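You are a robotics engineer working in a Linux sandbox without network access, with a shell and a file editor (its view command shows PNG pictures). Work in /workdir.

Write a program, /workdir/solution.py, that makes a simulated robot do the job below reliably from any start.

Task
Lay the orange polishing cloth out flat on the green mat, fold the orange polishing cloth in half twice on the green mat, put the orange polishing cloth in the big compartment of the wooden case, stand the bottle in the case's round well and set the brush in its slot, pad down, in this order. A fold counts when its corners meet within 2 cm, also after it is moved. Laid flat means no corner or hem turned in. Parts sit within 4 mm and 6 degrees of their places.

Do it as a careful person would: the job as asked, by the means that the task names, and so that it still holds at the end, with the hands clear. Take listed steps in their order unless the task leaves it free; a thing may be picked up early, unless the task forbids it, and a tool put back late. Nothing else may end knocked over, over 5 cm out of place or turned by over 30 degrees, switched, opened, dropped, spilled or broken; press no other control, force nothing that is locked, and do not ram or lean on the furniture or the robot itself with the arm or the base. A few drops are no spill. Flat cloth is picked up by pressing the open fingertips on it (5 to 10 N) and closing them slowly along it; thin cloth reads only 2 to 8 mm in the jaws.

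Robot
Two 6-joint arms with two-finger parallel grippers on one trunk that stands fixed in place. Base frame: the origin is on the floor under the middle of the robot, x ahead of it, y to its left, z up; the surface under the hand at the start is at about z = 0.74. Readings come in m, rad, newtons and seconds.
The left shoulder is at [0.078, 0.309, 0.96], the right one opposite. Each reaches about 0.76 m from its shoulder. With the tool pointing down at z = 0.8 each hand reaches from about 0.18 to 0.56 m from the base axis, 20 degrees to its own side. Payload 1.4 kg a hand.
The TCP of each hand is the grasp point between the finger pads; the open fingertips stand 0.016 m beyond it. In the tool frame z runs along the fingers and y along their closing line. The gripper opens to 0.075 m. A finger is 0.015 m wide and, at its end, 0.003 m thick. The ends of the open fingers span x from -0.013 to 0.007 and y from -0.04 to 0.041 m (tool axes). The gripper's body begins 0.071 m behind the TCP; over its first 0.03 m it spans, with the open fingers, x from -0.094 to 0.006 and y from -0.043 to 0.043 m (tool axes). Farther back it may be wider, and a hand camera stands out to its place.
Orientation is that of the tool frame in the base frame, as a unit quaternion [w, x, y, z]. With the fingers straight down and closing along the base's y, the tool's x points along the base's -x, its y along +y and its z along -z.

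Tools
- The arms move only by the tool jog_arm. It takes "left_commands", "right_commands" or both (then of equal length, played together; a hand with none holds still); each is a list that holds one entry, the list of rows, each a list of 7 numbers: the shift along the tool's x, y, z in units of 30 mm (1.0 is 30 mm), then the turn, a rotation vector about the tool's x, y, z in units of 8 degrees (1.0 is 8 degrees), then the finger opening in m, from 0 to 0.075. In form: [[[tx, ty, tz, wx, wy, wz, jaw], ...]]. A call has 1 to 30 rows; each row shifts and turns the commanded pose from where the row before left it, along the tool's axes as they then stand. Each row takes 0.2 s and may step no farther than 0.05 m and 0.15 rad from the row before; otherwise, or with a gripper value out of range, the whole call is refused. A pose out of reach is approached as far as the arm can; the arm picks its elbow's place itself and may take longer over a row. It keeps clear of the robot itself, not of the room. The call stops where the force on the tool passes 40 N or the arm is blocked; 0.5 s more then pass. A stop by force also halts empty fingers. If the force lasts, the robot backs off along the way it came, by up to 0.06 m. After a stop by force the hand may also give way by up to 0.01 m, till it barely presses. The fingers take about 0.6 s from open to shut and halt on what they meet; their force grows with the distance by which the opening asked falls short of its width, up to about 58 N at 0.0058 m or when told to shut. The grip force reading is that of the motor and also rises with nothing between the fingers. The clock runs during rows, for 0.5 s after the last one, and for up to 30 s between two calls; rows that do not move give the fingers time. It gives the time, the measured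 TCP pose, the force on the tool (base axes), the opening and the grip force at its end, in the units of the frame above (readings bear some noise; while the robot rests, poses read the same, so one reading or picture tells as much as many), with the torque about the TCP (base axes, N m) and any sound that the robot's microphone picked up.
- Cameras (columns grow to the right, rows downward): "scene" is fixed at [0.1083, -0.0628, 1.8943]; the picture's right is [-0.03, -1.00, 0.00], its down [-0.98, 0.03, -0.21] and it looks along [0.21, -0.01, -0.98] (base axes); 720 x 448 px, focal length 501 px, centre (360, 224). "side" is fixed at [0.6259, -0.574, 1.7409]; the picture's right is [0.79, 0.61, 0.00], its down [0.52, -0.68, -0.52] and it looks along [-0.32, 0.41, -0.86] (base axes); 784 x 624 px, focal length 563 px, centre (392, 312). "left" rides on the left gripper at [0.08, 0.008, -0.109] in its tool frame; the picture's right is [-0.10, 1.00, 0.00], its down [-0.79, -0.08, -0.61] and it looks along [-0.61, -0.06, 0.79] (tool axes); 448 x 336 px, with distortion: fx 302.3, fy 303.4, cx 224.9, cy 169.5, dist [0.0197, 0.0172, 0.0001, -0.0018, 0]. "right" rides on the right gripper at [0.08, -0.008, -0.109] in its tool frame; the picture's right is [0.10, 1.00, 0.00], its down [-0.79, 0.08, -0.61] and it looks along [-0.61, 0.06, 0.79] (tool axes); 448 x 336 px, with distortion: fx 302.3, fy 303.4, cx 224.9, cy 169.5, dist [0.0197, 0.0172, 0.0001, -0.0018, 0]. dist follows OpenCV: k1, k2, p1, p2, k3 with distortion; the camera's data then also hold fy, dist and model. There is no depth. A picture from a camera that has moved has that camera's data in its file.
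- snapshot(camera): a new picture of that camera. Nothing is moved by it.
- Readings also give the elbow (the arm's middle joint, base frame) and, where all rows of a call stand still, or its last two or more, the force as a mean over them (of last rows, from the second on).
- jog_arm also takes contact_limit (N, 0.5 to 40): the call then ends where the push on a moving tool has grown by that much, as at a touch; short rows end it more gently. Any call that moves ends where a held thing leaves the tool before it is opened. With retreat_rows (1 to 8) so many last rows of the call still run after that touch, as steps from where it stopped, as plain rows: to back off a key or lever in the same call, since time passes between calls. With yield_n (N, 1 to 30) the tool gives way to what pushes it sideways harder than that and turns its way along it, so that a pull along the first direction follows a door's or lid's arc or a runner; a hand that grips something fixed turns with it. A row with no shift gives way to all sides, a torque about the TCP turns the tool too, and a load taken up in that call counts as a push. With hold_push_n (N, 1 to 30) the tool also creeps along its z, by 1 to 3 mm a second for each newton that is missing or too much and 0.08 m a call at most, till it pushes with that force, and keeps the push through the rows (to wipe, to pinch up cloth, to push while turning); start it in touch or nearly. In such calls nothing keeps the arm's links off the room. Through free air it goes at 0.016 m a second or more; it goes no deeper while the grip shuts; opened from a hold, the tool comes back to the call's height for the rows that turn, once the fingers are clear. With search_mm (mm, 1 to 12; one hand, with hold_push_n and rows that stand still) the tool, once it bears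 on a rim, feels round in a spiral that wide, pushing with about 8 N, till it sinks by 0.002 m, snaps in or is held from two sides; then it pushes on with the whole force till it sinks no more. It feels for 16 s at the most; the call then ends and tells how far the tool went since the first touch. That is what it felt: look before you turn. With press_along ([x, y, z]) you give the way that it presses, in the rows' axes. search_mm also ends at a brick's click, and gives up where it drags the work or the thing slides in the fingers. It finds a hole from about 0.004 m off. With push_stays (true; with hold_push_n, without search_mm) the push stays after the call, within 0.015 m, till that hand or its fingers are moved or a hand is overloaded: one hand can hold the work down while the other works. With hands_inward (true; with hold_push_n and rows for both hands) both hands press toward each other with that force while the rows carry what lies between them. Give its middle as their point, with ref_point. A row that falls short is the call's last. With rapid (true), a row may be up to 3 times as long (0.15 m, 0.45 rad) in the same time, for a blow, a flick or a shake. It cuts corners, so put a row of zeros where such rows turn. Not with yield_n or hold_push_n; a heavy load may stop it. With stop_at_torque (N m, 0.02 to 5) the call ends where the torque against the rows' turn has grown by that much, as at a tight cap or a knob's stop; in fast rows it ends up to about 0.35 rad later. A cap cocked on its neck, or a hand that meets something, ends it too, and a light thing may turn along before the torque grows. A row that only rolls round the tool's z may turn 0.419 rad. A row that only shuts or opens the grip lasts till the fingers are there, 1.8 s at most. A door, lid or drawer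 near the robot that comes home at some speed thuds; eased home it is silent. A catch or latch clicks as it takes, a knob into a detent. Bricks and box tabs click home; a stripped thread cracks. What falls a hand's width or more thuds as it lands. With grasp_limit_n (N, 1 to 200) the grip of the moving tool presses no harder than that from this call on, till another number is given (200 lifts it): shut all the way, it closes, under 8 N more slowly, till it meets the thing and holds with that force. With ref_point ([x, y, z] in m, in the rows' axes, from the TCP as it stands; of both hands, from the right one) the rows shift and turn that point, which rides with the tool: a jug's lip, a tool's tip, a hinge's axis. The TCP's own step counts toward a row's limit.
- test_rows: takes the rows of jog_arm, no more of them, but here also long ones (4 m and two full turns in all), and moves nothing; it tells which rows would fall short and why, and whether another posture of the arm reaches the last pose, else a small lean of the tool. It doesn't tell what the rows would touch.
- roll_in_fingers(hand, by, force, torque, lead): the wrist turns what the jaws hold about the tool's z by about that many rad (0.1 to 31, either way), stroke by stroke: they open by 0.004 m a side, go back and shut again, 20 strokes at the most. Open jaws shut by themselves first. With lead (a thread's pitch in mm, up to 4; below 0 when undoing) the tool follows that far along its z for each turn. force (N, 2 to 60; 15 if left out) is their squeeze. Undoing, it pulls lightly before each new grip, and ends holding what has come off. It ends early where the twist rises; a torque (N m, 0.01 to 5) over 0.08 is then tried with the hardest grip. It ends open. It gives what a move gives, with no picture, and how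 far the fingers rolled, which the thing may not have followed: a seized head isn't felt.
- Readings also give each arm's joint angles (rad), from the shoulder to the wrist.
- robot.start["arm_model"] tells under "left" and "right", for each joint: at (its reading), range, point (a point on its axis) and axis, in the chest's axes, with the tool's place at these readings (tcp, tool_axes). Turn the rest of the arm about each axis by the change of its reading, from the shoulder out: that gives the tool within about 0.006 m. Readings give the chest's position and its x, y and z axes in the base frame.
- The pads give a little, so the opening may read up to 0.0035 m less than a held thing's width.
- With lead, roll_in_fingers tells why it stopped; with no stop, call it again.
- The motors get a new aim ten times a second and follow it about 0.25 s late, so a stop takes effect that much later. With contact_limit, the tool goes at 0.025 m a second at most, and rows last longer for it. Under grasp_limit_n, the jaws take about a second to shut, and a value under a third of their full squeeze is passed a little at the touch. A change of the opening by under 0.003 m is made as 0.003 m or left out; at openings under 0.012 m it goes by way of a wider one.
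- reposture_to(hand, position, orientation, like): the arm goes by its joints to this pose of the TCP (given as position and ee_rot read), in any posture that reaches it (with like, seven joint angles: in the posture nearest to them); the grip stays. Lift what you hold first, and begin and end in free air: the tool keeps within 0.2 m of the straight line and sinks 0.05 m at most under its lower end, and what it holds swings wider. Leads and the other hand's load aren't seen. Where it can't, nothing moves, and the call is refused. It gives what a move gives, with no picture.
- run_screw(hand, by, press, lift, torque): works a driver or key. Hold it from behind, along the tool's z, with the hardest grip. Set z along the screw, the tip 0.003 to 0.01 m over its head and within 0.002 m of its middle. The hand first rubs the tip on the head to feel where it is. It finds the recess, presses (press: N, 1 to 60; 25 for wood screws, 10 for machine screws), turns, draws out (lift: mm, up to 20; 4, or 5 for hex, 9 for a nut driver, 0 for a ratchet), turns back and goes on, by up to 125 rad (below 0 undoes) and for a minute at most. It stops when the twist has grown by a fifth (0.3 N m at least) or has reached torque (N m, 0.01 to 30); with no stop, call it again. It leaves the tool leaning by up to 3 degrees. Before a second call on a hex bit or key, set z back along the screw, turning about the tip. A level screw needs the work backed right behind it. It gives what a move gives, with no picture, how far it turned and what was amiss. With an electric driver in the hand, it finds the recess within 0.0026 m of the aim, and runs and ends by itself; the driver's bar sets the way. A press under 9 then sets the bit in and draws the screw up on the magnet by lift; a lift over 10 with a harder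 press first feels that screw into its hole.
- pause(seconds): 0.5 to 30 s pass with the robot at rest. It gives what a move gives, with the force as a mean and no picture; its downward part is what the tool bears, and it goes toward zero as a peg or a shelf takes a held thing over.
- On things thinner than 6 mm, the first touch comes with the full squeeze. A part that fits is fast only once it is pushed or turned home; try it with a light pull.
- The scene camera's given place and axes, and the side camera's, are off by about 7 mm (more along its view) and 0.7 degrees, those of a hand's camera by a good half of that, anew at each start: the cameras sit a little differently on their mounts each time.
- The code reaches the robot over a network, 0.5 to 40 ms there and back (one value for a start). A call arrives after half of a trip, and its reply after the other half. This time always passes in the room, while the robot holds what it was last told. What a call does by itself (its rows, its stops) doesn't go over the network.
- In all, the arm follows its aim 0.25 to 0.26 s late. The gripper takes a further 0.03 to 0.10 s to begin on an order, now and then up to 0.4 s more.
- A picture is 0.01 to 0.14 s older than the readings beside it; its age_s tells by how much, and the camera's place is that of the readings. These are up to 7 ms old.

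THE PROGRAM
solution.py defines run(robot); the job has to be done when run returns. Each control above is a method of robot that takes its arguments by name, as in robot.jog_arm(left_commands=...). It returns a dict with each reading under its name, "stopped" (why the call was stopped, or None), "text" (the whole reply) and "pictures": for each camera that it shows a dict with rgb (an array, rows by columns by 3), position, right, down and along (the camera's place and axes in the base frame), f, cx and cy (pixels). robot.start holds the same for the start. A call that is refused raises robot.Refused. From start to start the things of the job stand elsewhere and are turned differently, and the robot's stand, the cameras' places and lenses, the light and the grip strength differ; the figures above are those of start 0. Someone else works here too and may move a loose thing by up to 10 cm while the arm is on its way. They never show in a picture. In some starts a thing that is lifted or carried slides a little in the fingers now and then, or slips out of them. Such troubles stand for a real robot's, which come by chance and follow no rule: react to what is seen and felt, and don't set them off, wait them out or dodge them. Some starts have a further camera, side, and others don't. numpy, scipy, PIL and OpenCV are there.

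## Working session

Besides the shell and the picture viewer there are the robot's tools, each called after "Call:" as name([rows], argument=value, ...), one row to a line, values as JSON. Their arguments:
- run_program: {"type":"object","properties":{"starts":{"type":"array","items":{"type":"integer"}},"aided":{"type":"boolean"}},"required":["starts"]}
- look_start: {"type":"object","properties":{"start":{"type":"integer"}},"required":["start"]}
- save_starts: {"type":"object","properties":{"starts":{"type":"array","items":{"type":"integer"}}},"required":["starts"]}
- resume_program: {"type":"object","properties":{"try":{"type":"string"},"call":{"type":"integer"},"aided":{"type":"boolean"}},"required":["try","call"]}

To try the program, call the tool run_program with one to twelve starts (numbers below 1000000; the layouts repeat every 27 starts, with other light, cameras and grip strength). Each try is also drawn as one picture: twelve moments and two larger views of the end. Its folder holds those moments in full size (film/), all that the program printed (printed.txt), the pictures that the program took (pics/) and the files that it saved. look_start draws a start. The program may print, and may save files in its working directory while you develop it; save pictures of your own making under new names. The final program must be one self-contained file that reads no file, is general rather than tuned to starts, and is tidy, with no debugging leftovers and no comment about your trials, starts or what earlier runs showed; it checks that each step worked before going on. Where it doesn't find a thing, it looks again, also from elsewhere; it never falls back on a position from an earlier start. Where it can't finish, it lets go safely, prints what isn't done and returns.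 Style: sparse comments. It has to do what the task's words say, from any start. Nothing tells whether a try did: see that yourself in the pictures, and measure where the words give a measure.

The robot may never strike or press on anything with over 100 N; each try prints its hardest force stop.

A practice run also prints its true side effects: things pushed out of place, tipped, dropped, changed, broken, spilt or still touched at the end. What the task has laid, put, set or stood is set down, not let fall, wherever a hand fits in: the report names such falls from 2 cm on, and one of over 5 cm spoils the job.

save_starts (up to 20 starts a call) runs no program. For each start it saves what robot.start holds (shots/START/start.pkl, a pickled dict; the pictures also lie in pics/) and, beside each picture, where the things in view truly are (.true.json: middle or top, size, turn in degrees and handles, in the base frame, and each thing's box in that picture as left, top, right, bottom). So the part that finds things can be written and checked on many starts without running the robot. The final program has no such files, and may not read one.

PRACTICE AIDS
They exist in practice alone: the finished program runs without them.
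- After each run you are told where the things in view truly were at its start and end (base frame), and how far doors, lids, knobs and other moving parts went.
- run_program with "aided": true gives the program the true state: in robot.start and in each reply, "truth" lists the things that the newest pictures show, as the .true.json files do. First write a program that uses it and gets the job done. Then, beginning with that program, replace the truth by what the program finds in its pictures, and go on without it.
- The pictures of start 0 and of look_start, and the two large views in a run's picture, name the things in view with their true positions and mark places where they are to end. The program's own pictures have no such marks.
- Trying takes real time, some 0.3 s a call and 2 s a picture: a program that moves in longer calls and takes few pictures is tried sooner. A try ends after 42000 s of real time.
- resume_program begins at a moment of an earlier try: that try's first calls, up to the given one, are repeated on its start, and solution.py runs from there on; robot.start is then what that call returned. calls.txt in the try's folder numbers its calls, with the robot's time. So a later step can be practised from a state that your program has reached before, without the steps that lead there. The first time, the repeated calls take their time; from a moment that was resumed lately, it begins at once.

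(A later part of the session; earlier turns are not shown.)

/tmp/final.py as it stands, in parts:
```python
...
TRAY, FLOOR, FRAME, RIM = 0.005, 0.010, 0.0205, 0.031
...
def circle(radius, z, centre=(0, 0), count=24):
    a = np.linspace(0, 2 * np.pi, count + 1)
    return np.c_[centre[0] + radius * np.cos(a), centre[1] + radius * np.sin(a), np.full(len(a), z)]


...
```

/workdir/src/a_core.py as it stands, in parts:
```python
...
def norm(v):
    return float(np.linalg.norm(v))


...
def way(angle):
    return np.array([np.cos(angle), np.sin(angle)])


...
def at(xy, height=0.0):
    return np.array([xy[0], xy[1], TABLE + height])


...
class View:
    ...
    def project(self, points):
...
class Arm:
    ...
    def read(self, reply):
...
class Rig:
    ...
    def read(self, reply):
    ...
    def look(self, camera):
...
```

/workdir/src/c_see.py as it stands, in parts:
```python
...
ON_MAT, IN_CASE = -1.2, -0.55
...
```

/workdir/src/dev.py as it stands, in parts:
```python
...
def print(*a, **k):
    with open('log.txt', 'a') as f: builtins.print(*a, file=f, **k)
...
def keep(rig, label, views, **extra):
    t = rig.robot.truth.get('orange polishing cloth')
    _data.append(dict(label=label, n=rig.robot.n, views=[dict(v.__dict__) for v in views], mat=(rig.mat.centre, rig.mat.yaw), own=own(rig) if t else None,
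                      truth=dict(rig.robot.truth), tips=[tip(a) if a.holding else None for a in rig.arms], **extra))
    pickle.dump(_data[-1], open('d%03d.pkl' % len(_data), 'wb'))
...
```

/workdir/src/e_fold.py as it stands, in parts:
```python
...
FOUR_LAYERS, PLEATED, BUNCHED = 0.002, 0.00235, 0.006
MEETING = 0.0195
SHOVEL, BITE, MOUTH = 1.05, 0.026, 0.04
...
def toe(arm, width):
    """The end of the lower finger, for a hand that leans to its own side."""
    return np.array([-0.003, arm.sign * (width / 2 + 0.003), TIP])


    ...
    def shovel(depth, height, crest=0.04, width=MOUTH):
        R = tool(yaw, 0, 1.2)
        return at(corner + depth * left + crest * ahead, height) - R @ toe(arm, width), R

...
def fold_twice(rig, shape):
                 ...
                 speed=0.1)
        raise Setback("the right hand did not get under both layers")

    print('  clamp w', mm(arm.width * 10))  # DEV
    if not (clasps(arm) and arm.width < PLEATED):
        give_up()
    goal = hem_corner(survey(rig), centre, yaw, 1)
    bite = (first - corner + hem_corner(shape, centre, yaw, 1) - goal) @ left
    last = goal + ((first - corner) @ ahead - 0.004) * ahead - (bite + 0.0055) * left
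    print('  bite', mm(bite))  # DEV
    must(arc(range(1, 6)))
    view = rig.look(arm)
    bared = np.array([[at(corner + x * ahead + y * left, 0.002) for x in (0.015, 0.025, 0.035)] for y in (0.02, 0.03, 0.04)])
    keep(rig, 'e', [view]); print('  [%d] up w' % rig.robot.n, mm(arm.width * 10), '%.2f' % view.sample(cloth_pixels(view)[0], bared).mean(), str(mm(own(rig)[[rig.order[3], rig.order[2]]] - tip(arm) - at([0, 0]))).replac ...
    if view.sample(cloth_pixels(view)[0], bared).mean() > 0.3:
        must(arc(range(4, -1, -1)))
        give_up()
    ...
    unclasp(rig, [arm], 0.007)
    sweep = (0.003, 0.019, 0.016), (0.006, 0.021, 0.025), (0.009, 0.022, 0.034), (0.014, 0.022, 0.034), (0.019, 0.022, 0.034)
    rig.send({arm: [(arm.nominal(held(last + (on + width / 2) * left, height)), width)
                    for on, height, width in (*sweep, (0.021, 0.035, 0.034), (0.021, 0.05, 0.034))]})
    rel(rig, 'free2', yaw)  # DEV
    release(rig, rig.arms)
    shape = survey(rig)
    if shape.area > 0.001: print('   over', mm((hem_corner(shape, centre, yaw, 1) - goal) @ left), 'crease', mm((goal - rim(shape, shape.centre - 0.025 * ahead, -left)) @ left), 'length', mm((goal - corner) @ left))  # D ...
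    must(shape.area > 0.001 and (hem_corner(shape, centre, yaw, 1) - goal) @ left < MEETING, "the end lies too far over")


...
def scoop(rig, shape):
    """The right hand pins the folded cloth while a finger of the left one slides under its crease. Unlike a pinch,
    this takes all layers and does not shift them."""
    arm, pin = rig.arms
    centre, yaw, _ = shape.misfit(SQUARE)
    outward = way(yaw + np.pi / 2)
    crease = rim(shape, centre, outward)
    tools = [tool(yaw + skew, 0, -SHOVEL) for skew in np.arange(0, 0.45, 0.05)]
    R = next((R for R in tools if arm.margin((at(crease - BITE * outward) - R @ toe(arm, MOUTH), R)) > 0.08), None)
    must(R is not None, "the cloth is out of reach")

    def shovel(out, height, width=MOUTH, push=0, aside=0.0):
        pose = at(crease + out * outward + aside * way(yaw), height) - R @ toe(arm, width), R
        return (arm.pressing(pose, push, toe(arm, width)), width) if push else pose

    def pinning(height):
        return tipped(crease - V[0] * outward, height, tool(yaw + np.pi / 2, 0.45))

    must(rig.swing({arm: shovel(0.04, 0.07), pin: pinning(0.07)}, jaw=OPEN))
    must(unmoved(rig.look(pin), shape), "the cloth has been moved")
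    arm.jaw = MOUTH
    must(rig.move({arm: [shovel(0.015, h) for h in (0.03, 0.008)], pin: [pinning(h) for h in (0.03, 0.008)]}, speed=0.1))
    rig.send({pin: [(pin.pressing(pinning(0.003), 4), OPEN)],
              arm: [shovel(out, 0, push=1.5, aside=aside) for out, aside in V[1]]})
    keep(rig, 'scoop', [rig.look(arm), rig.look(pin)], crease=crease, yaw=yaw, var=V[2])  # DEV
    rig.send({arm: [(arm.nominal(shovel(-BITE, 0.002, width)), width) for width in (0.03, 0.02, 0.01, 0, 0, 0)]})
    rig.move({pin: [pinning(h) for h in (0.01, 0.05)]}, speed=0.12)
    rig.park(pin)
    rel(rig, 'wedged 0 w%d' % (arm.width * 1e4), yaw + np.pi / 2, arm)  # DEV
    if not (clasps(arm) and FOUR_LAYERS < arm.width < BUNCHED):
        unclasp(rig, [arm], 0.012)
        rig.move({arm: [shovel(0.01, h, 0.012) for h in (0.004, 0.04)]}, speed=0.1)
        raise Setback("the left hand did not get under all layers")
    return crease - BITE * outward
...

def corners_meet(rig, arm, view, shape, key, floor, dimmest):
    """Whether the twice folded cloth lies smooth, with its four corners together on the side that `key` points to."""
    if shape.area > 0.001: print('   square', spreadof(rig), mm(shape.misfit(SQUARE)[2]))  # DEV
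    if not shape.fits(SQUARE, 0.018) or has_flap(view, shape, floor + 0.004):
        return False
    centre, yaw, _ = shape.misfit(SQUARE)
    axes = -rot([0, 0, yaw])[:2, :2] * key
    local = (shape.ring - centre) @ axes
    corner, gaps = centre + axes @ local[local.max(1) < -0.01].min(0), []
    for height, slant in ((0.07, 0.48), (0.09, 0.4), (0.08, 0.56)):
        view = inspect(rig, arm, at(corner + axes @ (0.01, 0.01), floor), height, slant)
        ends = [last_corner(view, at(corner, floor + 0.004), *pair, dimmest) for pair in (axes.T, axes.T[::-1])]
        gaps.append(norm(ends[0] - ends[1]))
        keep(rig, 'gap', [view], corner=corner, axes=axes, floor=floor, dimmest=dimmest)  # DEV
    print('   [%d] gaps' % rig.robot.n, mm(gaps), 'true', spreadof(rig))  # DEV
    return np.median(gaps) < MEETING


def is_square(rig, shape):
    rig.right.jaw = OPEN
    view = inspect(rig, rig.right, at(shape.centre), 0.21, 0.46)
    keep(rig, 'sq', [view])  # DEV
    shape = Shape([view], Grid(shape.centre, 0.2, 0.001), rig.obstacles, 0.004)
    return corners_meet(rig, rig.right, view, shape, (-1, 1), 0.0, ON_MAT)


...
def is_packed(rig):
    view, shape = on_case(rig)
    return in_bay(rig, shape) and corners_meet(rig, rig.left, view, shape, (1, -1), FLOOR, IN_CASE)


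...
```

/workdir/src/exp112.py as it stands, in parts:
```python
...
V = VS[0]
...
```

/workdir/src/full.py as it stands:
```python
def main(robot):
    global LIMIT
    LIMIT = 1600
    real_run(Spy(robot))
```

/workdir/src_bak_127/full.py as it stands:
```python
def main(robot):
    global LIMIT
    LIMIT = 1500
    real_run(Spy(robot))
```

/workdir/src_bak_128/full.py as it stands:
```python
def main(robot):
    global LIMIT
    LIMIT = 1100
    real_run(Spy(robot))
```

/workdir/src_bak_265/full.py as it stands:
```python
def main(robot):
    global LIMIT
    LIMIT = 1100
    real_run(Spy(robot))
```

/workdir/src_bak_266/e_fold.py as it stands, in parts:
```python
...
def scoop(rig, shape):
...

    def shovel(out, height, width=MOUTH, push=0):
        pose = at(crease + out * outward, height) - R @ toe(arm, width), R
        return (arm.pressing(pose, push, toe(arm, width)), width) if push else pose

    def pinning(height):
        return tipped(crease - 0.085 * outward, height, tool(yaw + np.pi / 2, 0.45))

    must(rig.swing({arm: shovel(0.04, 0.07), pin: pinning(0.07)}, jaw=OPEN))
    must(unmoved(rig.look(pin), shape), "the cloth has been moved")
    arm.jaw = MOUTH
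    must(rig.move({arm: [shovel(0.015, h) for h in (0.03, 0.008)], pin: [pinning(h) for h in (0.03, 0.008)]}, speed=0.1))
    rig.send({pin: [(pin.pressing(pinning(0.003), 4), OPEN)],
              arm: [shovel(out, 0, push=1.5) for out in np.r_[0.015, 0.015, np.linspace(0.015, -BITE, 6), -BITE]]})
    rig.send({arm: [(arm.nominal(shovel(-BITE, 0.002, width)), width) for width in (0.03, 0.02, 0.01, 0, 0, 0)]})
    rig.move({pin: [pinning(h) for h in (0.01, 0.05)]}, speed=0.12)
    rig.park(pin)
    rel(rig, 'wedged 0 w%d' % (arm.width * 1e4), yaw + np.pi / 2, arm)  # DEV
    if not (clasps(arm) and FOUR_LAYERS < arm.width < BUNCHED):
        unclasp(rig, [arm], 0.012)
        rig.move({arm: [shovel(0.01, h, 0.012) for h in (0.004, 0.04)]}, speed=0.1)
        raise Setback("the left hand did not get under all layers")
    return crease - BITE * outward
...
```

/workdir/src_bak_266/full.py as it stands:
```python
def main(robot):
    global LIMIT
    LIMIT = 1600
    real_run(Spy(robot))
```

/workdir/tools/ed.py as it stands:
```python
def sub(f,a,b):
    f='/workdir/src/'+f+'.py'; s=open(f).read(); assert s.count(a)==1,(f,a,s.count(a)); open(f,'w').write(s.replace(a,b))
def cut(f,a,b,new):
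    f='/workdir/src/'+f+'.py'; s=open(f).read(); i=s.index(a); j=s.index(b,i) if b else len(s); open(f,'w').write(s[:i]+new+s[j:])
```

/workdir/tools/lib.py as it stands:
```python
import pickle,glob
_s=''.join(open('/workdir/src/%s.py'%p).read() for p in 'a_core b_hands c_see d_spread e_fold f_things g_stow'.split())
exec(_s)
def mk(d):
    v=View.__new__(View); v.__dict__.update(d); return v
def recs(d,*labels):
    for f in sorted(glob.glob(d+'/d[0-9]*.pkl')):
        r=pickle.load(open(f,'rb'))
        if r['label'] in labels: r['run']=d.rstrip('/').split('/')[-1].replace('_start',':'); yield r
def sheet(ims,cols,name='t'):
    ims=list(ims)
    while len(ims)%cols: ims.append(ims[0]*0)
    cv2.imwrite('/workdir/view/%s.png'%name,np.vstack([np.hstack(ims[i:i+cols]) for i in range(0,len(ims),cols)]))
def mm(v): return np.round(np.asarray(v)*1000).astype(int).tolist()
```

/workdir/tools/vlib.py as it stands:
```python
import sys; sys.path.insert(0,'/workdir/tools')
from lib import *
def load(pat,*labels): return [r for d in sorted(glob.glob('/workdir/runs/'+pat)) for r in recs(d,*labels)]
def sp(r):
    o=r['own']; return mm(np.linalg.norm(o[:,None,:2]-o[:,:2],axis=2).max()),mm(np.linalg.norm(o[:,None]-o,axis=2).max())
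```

View /workdir/view/t.png

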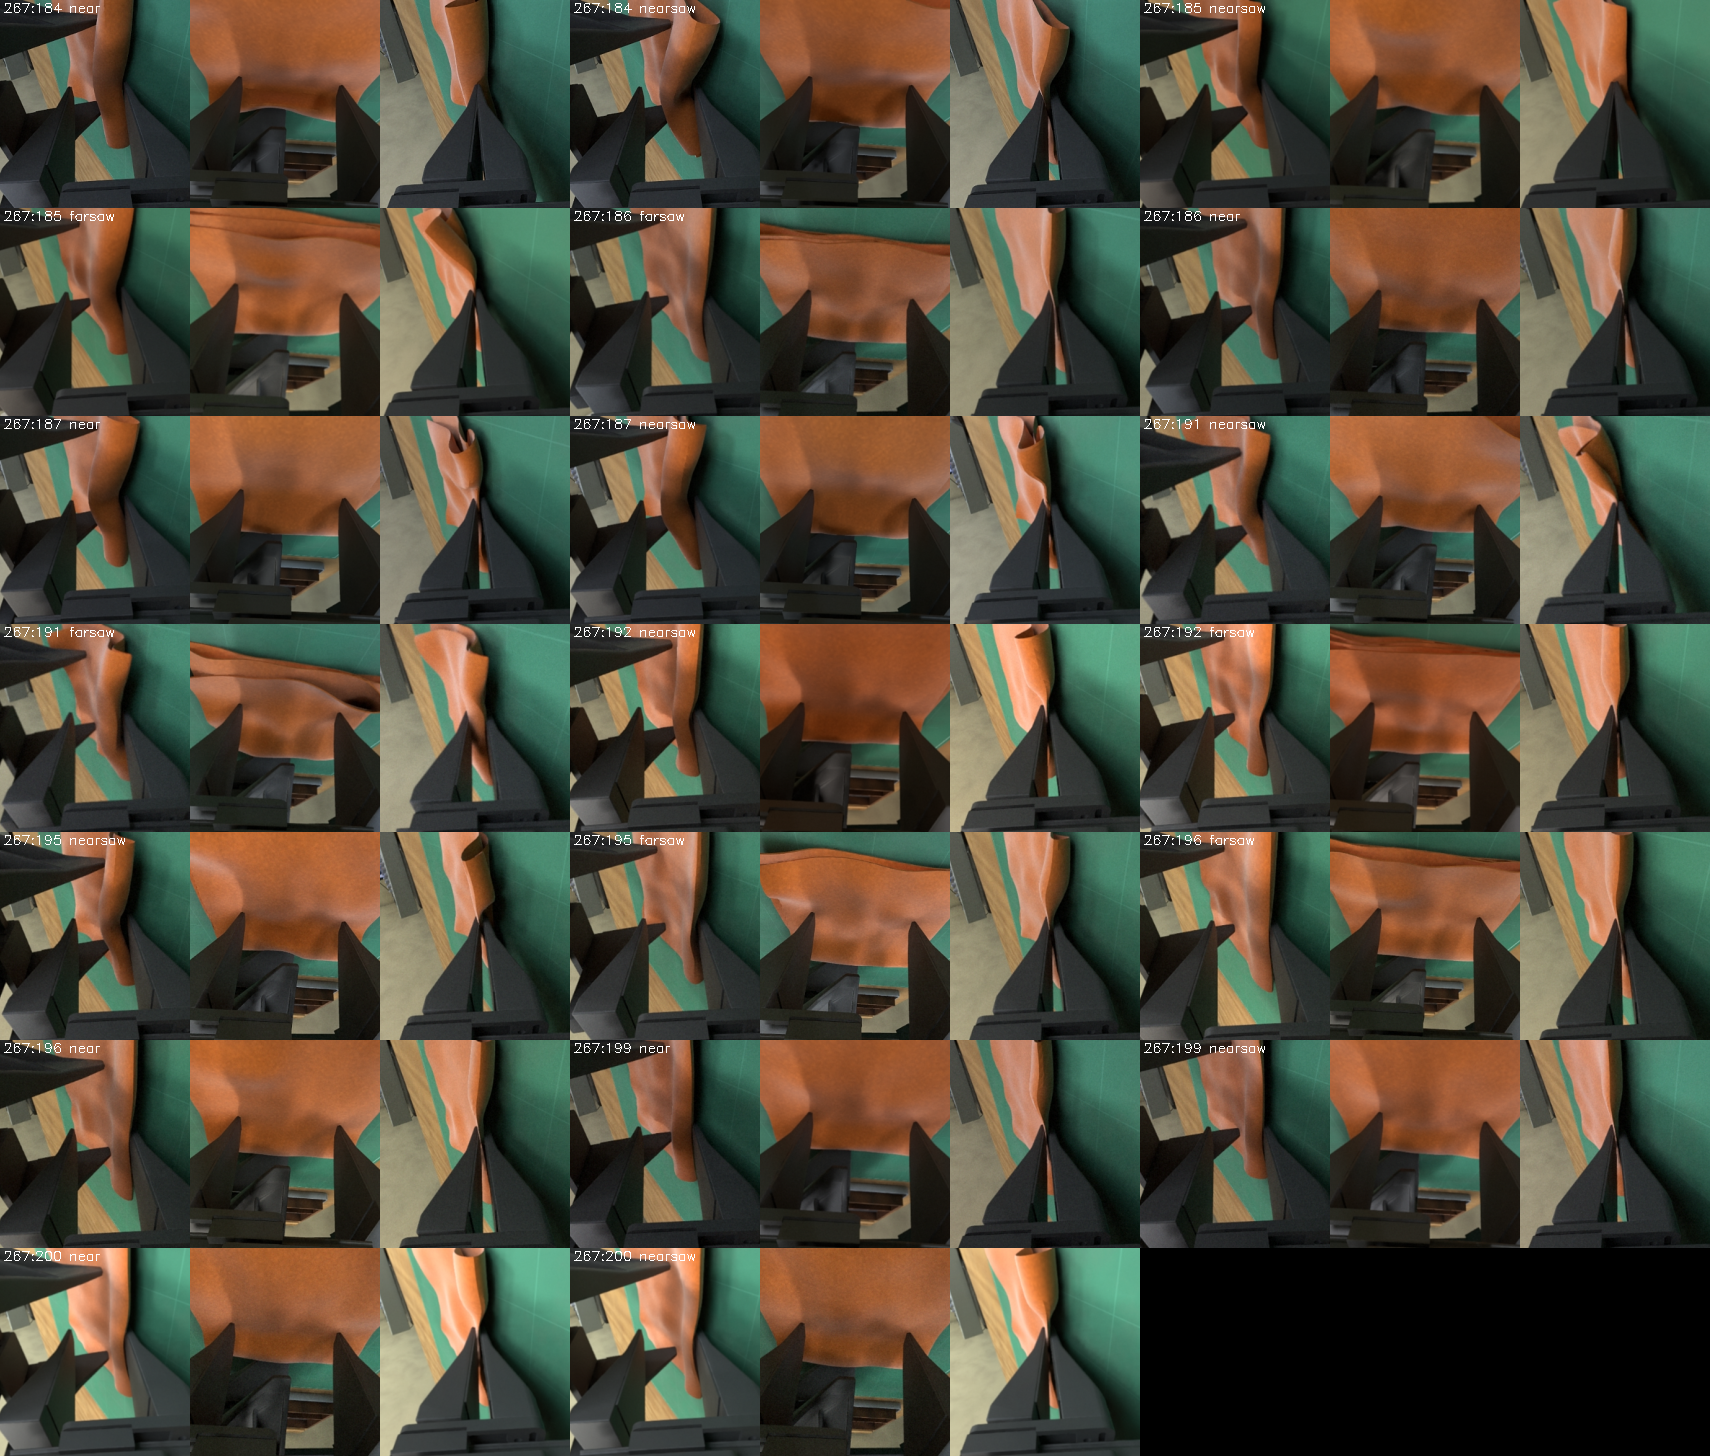

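```bash
cd /workdir; cat > tools/f24.py <<'E'
import glob,pickle,numpy as np,sys,re
for d in sorted(glob.glob('/workdir/runs/'+sys.argv[1])):
    st=pickle.load(open(d+'/state.pkl','rb')); last=None; out=[]
    lab={int(m.group(1)):m.group(2) for m in re.finditer(r'\[(\d+)(?: \d+s)?\] +([a-z_]+\d?)',open(d+'/log.txt').read())}
    for n in sorted(st):
        t=st[n]['truth'].get('wooden case')
        if not t: continue
        c=np.array(t['centre'][:2])
        if last is not None and np.linalg.norm(c-last)>0.0015: out.append('%d %s %s'%(n,lab.get(n),np.round((c-last)*1000).astype(int)))
        last=c
    print(d[-3:],*out,sep=' | ')
E
python3 tools/f24.py '266_*'; python3 tools/f24.py '267_*'; cat src/g_stow.py
```

```text
162
163 | 274 stowed [-2  1] | 300 stowed [-2 -2]
164
167 | 356 stowed [-2 -1]
168
170
171
174
176 | 783 stowed [-2  0]
178 | 438 stowed [-2  0]
182
183
184 | 438 trial [-1  5]
185 | 372 trial [-1  7]
186 | 252 trial [0 2]
187 | 415 trial [0 6]
188
189
191 | 326 trial [0 3]
192 | 396 trial [-1 11]
195 | 291 trial [0 6] | 432 trial [-1  6]
196
199
200 | 321 trial [0 3] | 368 trial [-1 10]


# ---------------------------------------------------------------- stowing the bottle and the brush

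def inspect(rig, arm, point, height=0.15, slant=0.42):
    """A picture from the hand, taken as steeply over the point as the arm can."""
    for tilt in np.arange(-0.1, 1.0, 0.05):
        R = tool(arm.bearing(point), tilt)
        sight, p = R @ unit([-slant, 0, 1]), point - R @ arm.lens
        pose = p + sight * (TABLE + height - (p + R @ POINT)[2]) / sight[2], R
        if arm.margin(pose) > 0.1 and clear(rig, pose):
            break
    rig.swing({arm: pose})
    return rig.look(arm)


def vantages(rig):
    """Ever new sets of pictures: from the fixed cameras, then from the hand at several places."""
    for spot in (None, None, (0, 0.3), (0, 0.5), (0.15, 0.55), (0.15, 0.3), None):
        if spot is None:
            rig.park()
            yield rig.overview() + [rig.look(rig.left)]
        else:
            yield [inspect(rig, rig.left, at(rig.mat.point(*spot)), 0.22)]


def locate_case(rig):
    for views in vantages(rig):
        rig.case = find_case(rig, views)
        if rig.case:
            rig.obstacles = [(rig.case.point(TRAY_CENTRE), np.abs(rig.case.R[:2, :2]) @ TRAY_HALF, 0.035)]
            return views
    raise Failed("the case is not to be seen")


def locate(rig, kind):
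    """The thing as the hand's camera shows it from close by."""
    find = find_bottle if kind is Bottle else find_brush
    for views in chain([locate_case(rig)], vantages(rig)):
        found = sorted((t for view in views for t in find(rig, view)), key=lambda t: -t.score - t.faintest)
        for thing in found[:2]:
            tell(rig, 'coarse', thing)  # DEV
            view = inspect(rig, rig.left, thing.p + thing.R[:, 2] * 0.03)
            thing.fit(view, 0.006, 0.06)
            tell(rig, 'close', thing, view)  # DEV
            if thing.shows(view) or thing.fit(view, 0.005, 0.1, 0.005, 0.12).shows(view):
                return thing
    raise Failed("the %s is not to be seen" % kind.name)


def settle(rig, arm, pose, within, **options):
    """Goes to the pose and makes up for what the soft joints leave."""
    if not rig.move({arm: pose}, rest=1, **options):
        return False
    for _ in range(4):
        (p, R), miss = arm.aim, pose[0] - arm.pose[0]
        if norm(miss * [1, 1, 0.4]) < within or norm(miss) > 0.008:
            break
        rig.move({arm: (p + 0.8 * miss, R)}, rest=1)
    print('     settle', _, np.round((pose[0] - arm.pose[0]) * 1000, 1))  # DEV
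    arrived = norm(pose[0] - arm.pose[0]) < 0.005
    arm.astray |= not arrived
    return arrived


def holding(thing, hold):
    """The tool's pose for this pose of the thing; `hold` is the tool's pose in the thing's frame."""
    return thing.p + thing.R @ hold[0], thing.R @ hold[1]


def hold_of(thing, pose):
    return thing.R.T @ (pose[0] - thing.p), thing.R.T @ pose[1]


def held(kind, hold, pose):
    R = pose[1] @ hold[1].T
    return kind(pose[0] - R @ hold[0], R)


def raised(pose, height):
    return pose[0] + UP * height, pose[1]


def upright(rig, kind, xy, height):
    yaw = rig.left.bearing(xy) if kind is Bottle else wrap(heading(rig.case.R[:, 0]), np.pi)
    return kind(at(xy, height), rot([0, 0, yaw]))


def berth(rig, kind, height=FLOOR):
    return upright(rig, kind, rig.case.point(WELL if kind is Bottle else SLOT), height)


def route(rig, thing, detour):
    """Poses on the way to the berth; the detour leads low round the case instead of over the cloth."""
    kind, (x, y) = type(thing), rig.case.local(thing.p)
    if detour and kind is Bottle and (y > 0.135 or x > 0.11):
        low = 0.022 if support(rig, thing.p) or y < 0.23 and x < 0.11 else 0.012
        stops = [(x, y, low), (0.128, min(y, 0.25), low), (0.128, WELL[1], low), (0.128, WELL[1], 0.046)]
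        stops = [upright(rig, kind, rig.case.point(stop[:2]), stop[2]) for stop in stops]
        return stops + [berth(rig, kind, 0.046)]
    return [kind(at(thing.p, 0.06), thing.R), berth(rig, kind, 0.06), berth(rig, kind, 0.046)]


def plan_grasp(rig, thing):
    """A hold, and a route, that the arm can keep from end to end."""
    arm, kind = rig.left, type(thing)
    ahead = way(arm.bearing(thing.p))
    if kind is Bottle:
        side = unit(np.cross(thing.R[:, 2], np.r_[ahead, 0]))
        thing.R = np.c_[np.cross(side, thing.R[:, 2]), side, thing.R[:, 2]]
    elif thing.R[:2, 0] @ ahead < 0:
        thing.R = thing.R @ rot([0, 0, np.pi])
    for detour, most in ((True, 0.75), (False, 1.0)):
        stops = route(rig, thing, detour)
        for tilt in np.arange(0.3, most, 0.05):
            hold = UP * kind.handle, tool(0, tilt)
            if min(arm.margin(holding(t, hold)) for t in [thing, berth(rig, kind), *stops]) > 0.13:
                print('   tilt', tilt, detour)  # DEV
                return hold, detour
    raise Failed("the %s is out of reach" % kind.name)


def pick(rig, thing, hold):
    """Grips the thing, making sure on the way that it is still there; returns the hold as it came out."""
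    arm = rig.left
    for back, go in ((0.075, rig.swing), (0.03, rig.move)):
        p, R = holding(thing, hold)
        go({arm: (p - R[:, 2] * back, R)}, jaw=thing.gap, rest=1)
        view = rig.look(arm)
        if not thing.refound(view, 0.004):
            return None
        tell(rig, 'near', thing, view)  # DEV
    if not settle(rig, arm, holding(thing, hold), 0.0015, speed=0.06):
        return None
    rig.grip([arm], 0, 2, grasp_limit_n=25)
    print('   width', arm.width, arm.grip)  # DEV
    view = rig.look(arm)
    if not (0.026 < arm.width < 0.036 and thing.refound(view, 0.002)):
        return None
    tell(rig, 'gripped', thing, view)  # DEV
    arm.holding = SOLID
    return hold_of(thing, arm.pose)


def review(rig, kind, hold):
    """Looks at the held thing over its berth: corrects the case's pose and returns the hold as it now is."""
    view = rig.look(rig.left)
    tell(rig, 'expected', held(kind, hold, view.tool))  # DEV
    near, far = (held(kind, hold, view.tool).fit(view, 0.001 * k, 0.01 * (kind is Brush), 0.004 * k, 0.03 * k)
                 for k in (1, 3))
    thing = far if far.score > near.score + 0.08 else near
    tell(rig, 'carried', thing, view)  # DEV
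    view.hide(thing.p + thing.bulk @ thing.R.T)
    rig.case.fit(view, 0.003, 0.005)
    tell(rig, 'case', rig.case)  # DEV
    return hold_of(thing, view.tool) if thing.shows(view) and rig.case.score > 0.3 else None


def leaning(goal, shift, height, roll, pitch):
    """The thing over its berth, its toe dipped and shifted towards the nearest walls."""
    R = goal.R @ rot(goal.lean * [0, pitch, 0]) @ rot(goal.lean * [roll, 0, 0])
    toe = goal.p + goal.R @ (goal.toe - goal.play * shift) + UP * (goal.mouth - FLOOR + height)
    return type(goal)(toe - R @ goal.toe, R)


def insert(rig, kind, hold):
    """Dips one edge of the held thing into its berth, sets it against the wall, rights it and lets it down."""
    arm, goal, depth = rig.left, berth(rig, kind), kind.mouth - FLOOR
    above, entered = (-1, 0.003, 1, 1, 0), (0, -0.01, 0, 0, 1.2)
    settle(rig, arm, holding(leaning(goal, *above[:4]), hold), 0.001, speed=0.08)
    slack = (arm.aim[0] - arm.pose[0]) * [1, 1, 0]

    def follow(*path):
        steps = []
        for *stage, push in np.vstack([np.linspace(a, b, 4)[1:] for a, b in zip(path, path[1:])]):
            p, R = holding(leaning(goal, *stage), hold)
            steps.append((arm.pressing((p + slack * stage[3], R), push, -hold[0] @ hold[1]), 0))
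        rig.send({arm: steps + steps[-1:]})
        print('      path', np.round(1000 * (held(kind, hold, arm.pose).p - goal.p), 1), arm.force)  # DEV
        return held(kind, hold, arm.pose).p[2] - goal.p[2]

    return (follow(above, (-1, -0.005, 1, 1, 1.2), (0.75, -0.006, 1, 1, 1.2), (0.65, -0.007, 0, 1, 1.2),
                   (0.5, -0.009, 0, 0.3, 1.2), entered) < depth - 0.004
            and follow(entered, (-0.35, -depth - 0.004, 0, 0, 1.5)) < 0.004)


def withdraw(rig, kind):
    arm = rig.left
    arm.holding = 0.0
    rig.grip([arm], 0.041, 2, grasp_limit_n=200)
    rig.move({arm: raised(arm.pose, 0.03)}, speed=0.08)
    here = tip(arm)
    rig.move({arm: reach(rig, arm, here[:2], 0.13, facing(arm.aim[1]), np.arccos(-arm.aim[1][2, 2]))}, jaw=kind.gap)


def is_stowed(rig, kind):
    view = inspect(rig, rig.left, berth(rig, kind, 0.04).p)
    thing = berth(rig, kind)
    thing.sunk = kind.mouth - FLOOR
    shown = thing.fit(view, 0.004, 0.03 * (kind is Brush)).shows(view)
    tell(rig, 'end', thing, view)  # DEV
    view.hide(thing.p + thing.bulk @ thing.R.T)
    rig.case.fit(view, 0.004, 0.01)
    tell(rig, 'case', rig.case)  # DEV
    goal = berth(rig, kind)
    print('      off', np.round(1000 * (thing.p - goal.p), 1))  # DEV
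    return shown and norm(thing.p - goal.p) < 0.0035 and (kind is Bottle or norm(thing.R[:, 0] - goal.R[:, 0]) < 0.07)


def stow(rig, kind):
    arm = rig.left
    for _ in range(8):
        thing = locate(rig, kind)
        if norm(thing.p - berth(rig, kind).p) < 0.008 and is_stowed(rig, kind):
            return
        hold, detour = plan_grasp(rig, thing)
        try:
            hold = pick(rig, thing, hold)
            if hold:
                stops = route(rig, thing, detour)
                rig.move({arm: [holding(stop, hold) for stop in stops]}, speed=0.13, rest=1)
                say(rig, 'over')  # DEV
                for _ in range(3):
                    seen = review(rig, kind, hold)
                    if seen and insert(rig, kind, seen):
                        break
                    rig.move({arm: holding(berth(rig, kind, 0.046), seen or hold)}, speed=0.08, rest=1)
                else:
                    back = [holding(stop, seen or hold) for stop in stops[::-1] + [thing]]
                    rig.move({arm: back}, speed=0.13, rest=1)
        except Setback:
            print('SLIPPED')  # DEV
            hold = None
        withdraw(rig, kind)
        if hold and is_stowed(rig, kind):
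            say(rig, 'stowed')  # DEV
            return
    raise Failed("the %s would not go into its place" % kind.name)
```

```bash
cd /workdir; python3 - <<'E'
exec(open('tools/ed.py').read())
sub('e_fold','((first - corner) @ ahead - 0.004) * ahead - (bite + 0.0055) * left','((first - corner) @ ahead - 0.0015) * ahead - (bite + 0.005) * left')
sub('e_fold','''    def shovel(out, height, width=MOUTH, push=0, aside=0.0):
        pose = at(crease + out * outward + aside * way(yaw), height) - R @ toe(arm, width), R''','''    def shovel(out, height, width=MOUTH, push=0):
        pose = at(crease + out * outward, height) - R @ toe(arm, width), R''')
sub('e_fold','crease - V[0] * outward, height','crease - 0.042 * outward, height')
sub('e_fold','''              arm: [shovel(out, 0, push=1.5, aside=aside) for out, aside in V[1]]})
    keep(rig, 'scoop', [rig.look(arm), rig.look(pin)], crease=crease, yaw=yaw, var=V[2])  # DEV
''','''              arm: [shovel(out, 0, push=1.5) for out in np.r_[0.015, 0.015, np.linspace(0.015, -BITE, 6), -BITE]]})
''')
sub('e_fold','''    """The right hand pins the folded cloth while a finger of the left one slides under its crease. Unlike a pinch,
    this takes all layers and does not shift them."""''','''    """The right hand pins the folded cloth close to its crease while a finger of the left one slides under it.
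    Unlike a pinch, this takes all layers and does not shift them."""''')
sub('e_fold','''def corners_meet(rig, arm, view, shape, key, floor, dimmest):
    """Whether the twice folded cloth lies smooth, with its four corners together on the side that `key` points to."""''','''def corner_gap(rig, arm, view, shape, key, floor, dimmest):
    """How far apart the twice folded cloth's corners lie, on the side that `key` points to; infinite if it is rumpled."""''')
sub('e_fold','''floor + 0.004):
        return False''','''floor + 0.004):
        return np.inf''')
sub('e_fold','return np.median(gaps) < MEETING','return np.median(gaps)')
sub('e_fold','return corners_meet(rig, rig.right, view, shape, (-1, 1), 0.0, ON_MAT)','return corner_gap(rig, rig.right, view, shape, (-1, 1), 0.0, ON_MAT) < MEETING + LOOSE')
sub('e_fold','corners_meet(rig, rig.left, view, shape, (1, -1), FLOOR, IN_CASE)','corner_gap(rig, rig.left, view, shape, (1, -1), FLOOR, IN_CASE) < MEETING')
sub('e_fold','MEETING = 0.0195','MEETING = 0.0185\nLOOSE = 0.006  # corners that still stand up from the folding look this much farther apart')
sub('e_fold','''@ left < MEETING, "the end''','''@ left < MEETING, "the end''')
E
cd tools; cat > f25.py <<'E'
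from vlib import *
R=load('266_start183','tent')
ims=[]
for r in R[:10:2]:
    v=mk(r['views'][0]); im=v.rgb[...,::-1].copy()
    for p in v.project(r['own']): 
        if np.isfinite(p).all(): cv2.circle(im,(int(p[0]),int(p[1])),3,(255,0,0),-1)
    ims.append(im)
sheet(ims,3)
E
python3 f25.py
```

```text
(no output)
```

View /workdir/view/t.png

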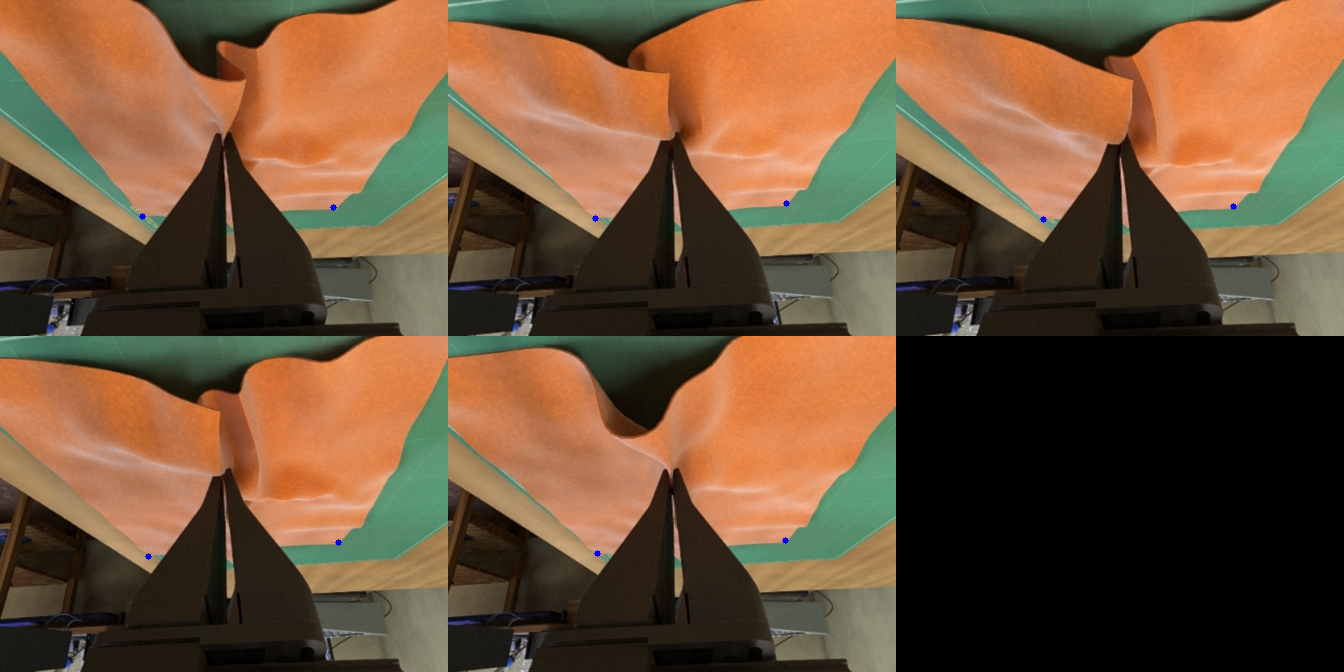

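```bash
cd /workdir; sed -i 's/LIMIT = 1600/LIMIT = 1250/' src/full.py; python3 tools/build.py ALL full
```

```text
(no output)
```

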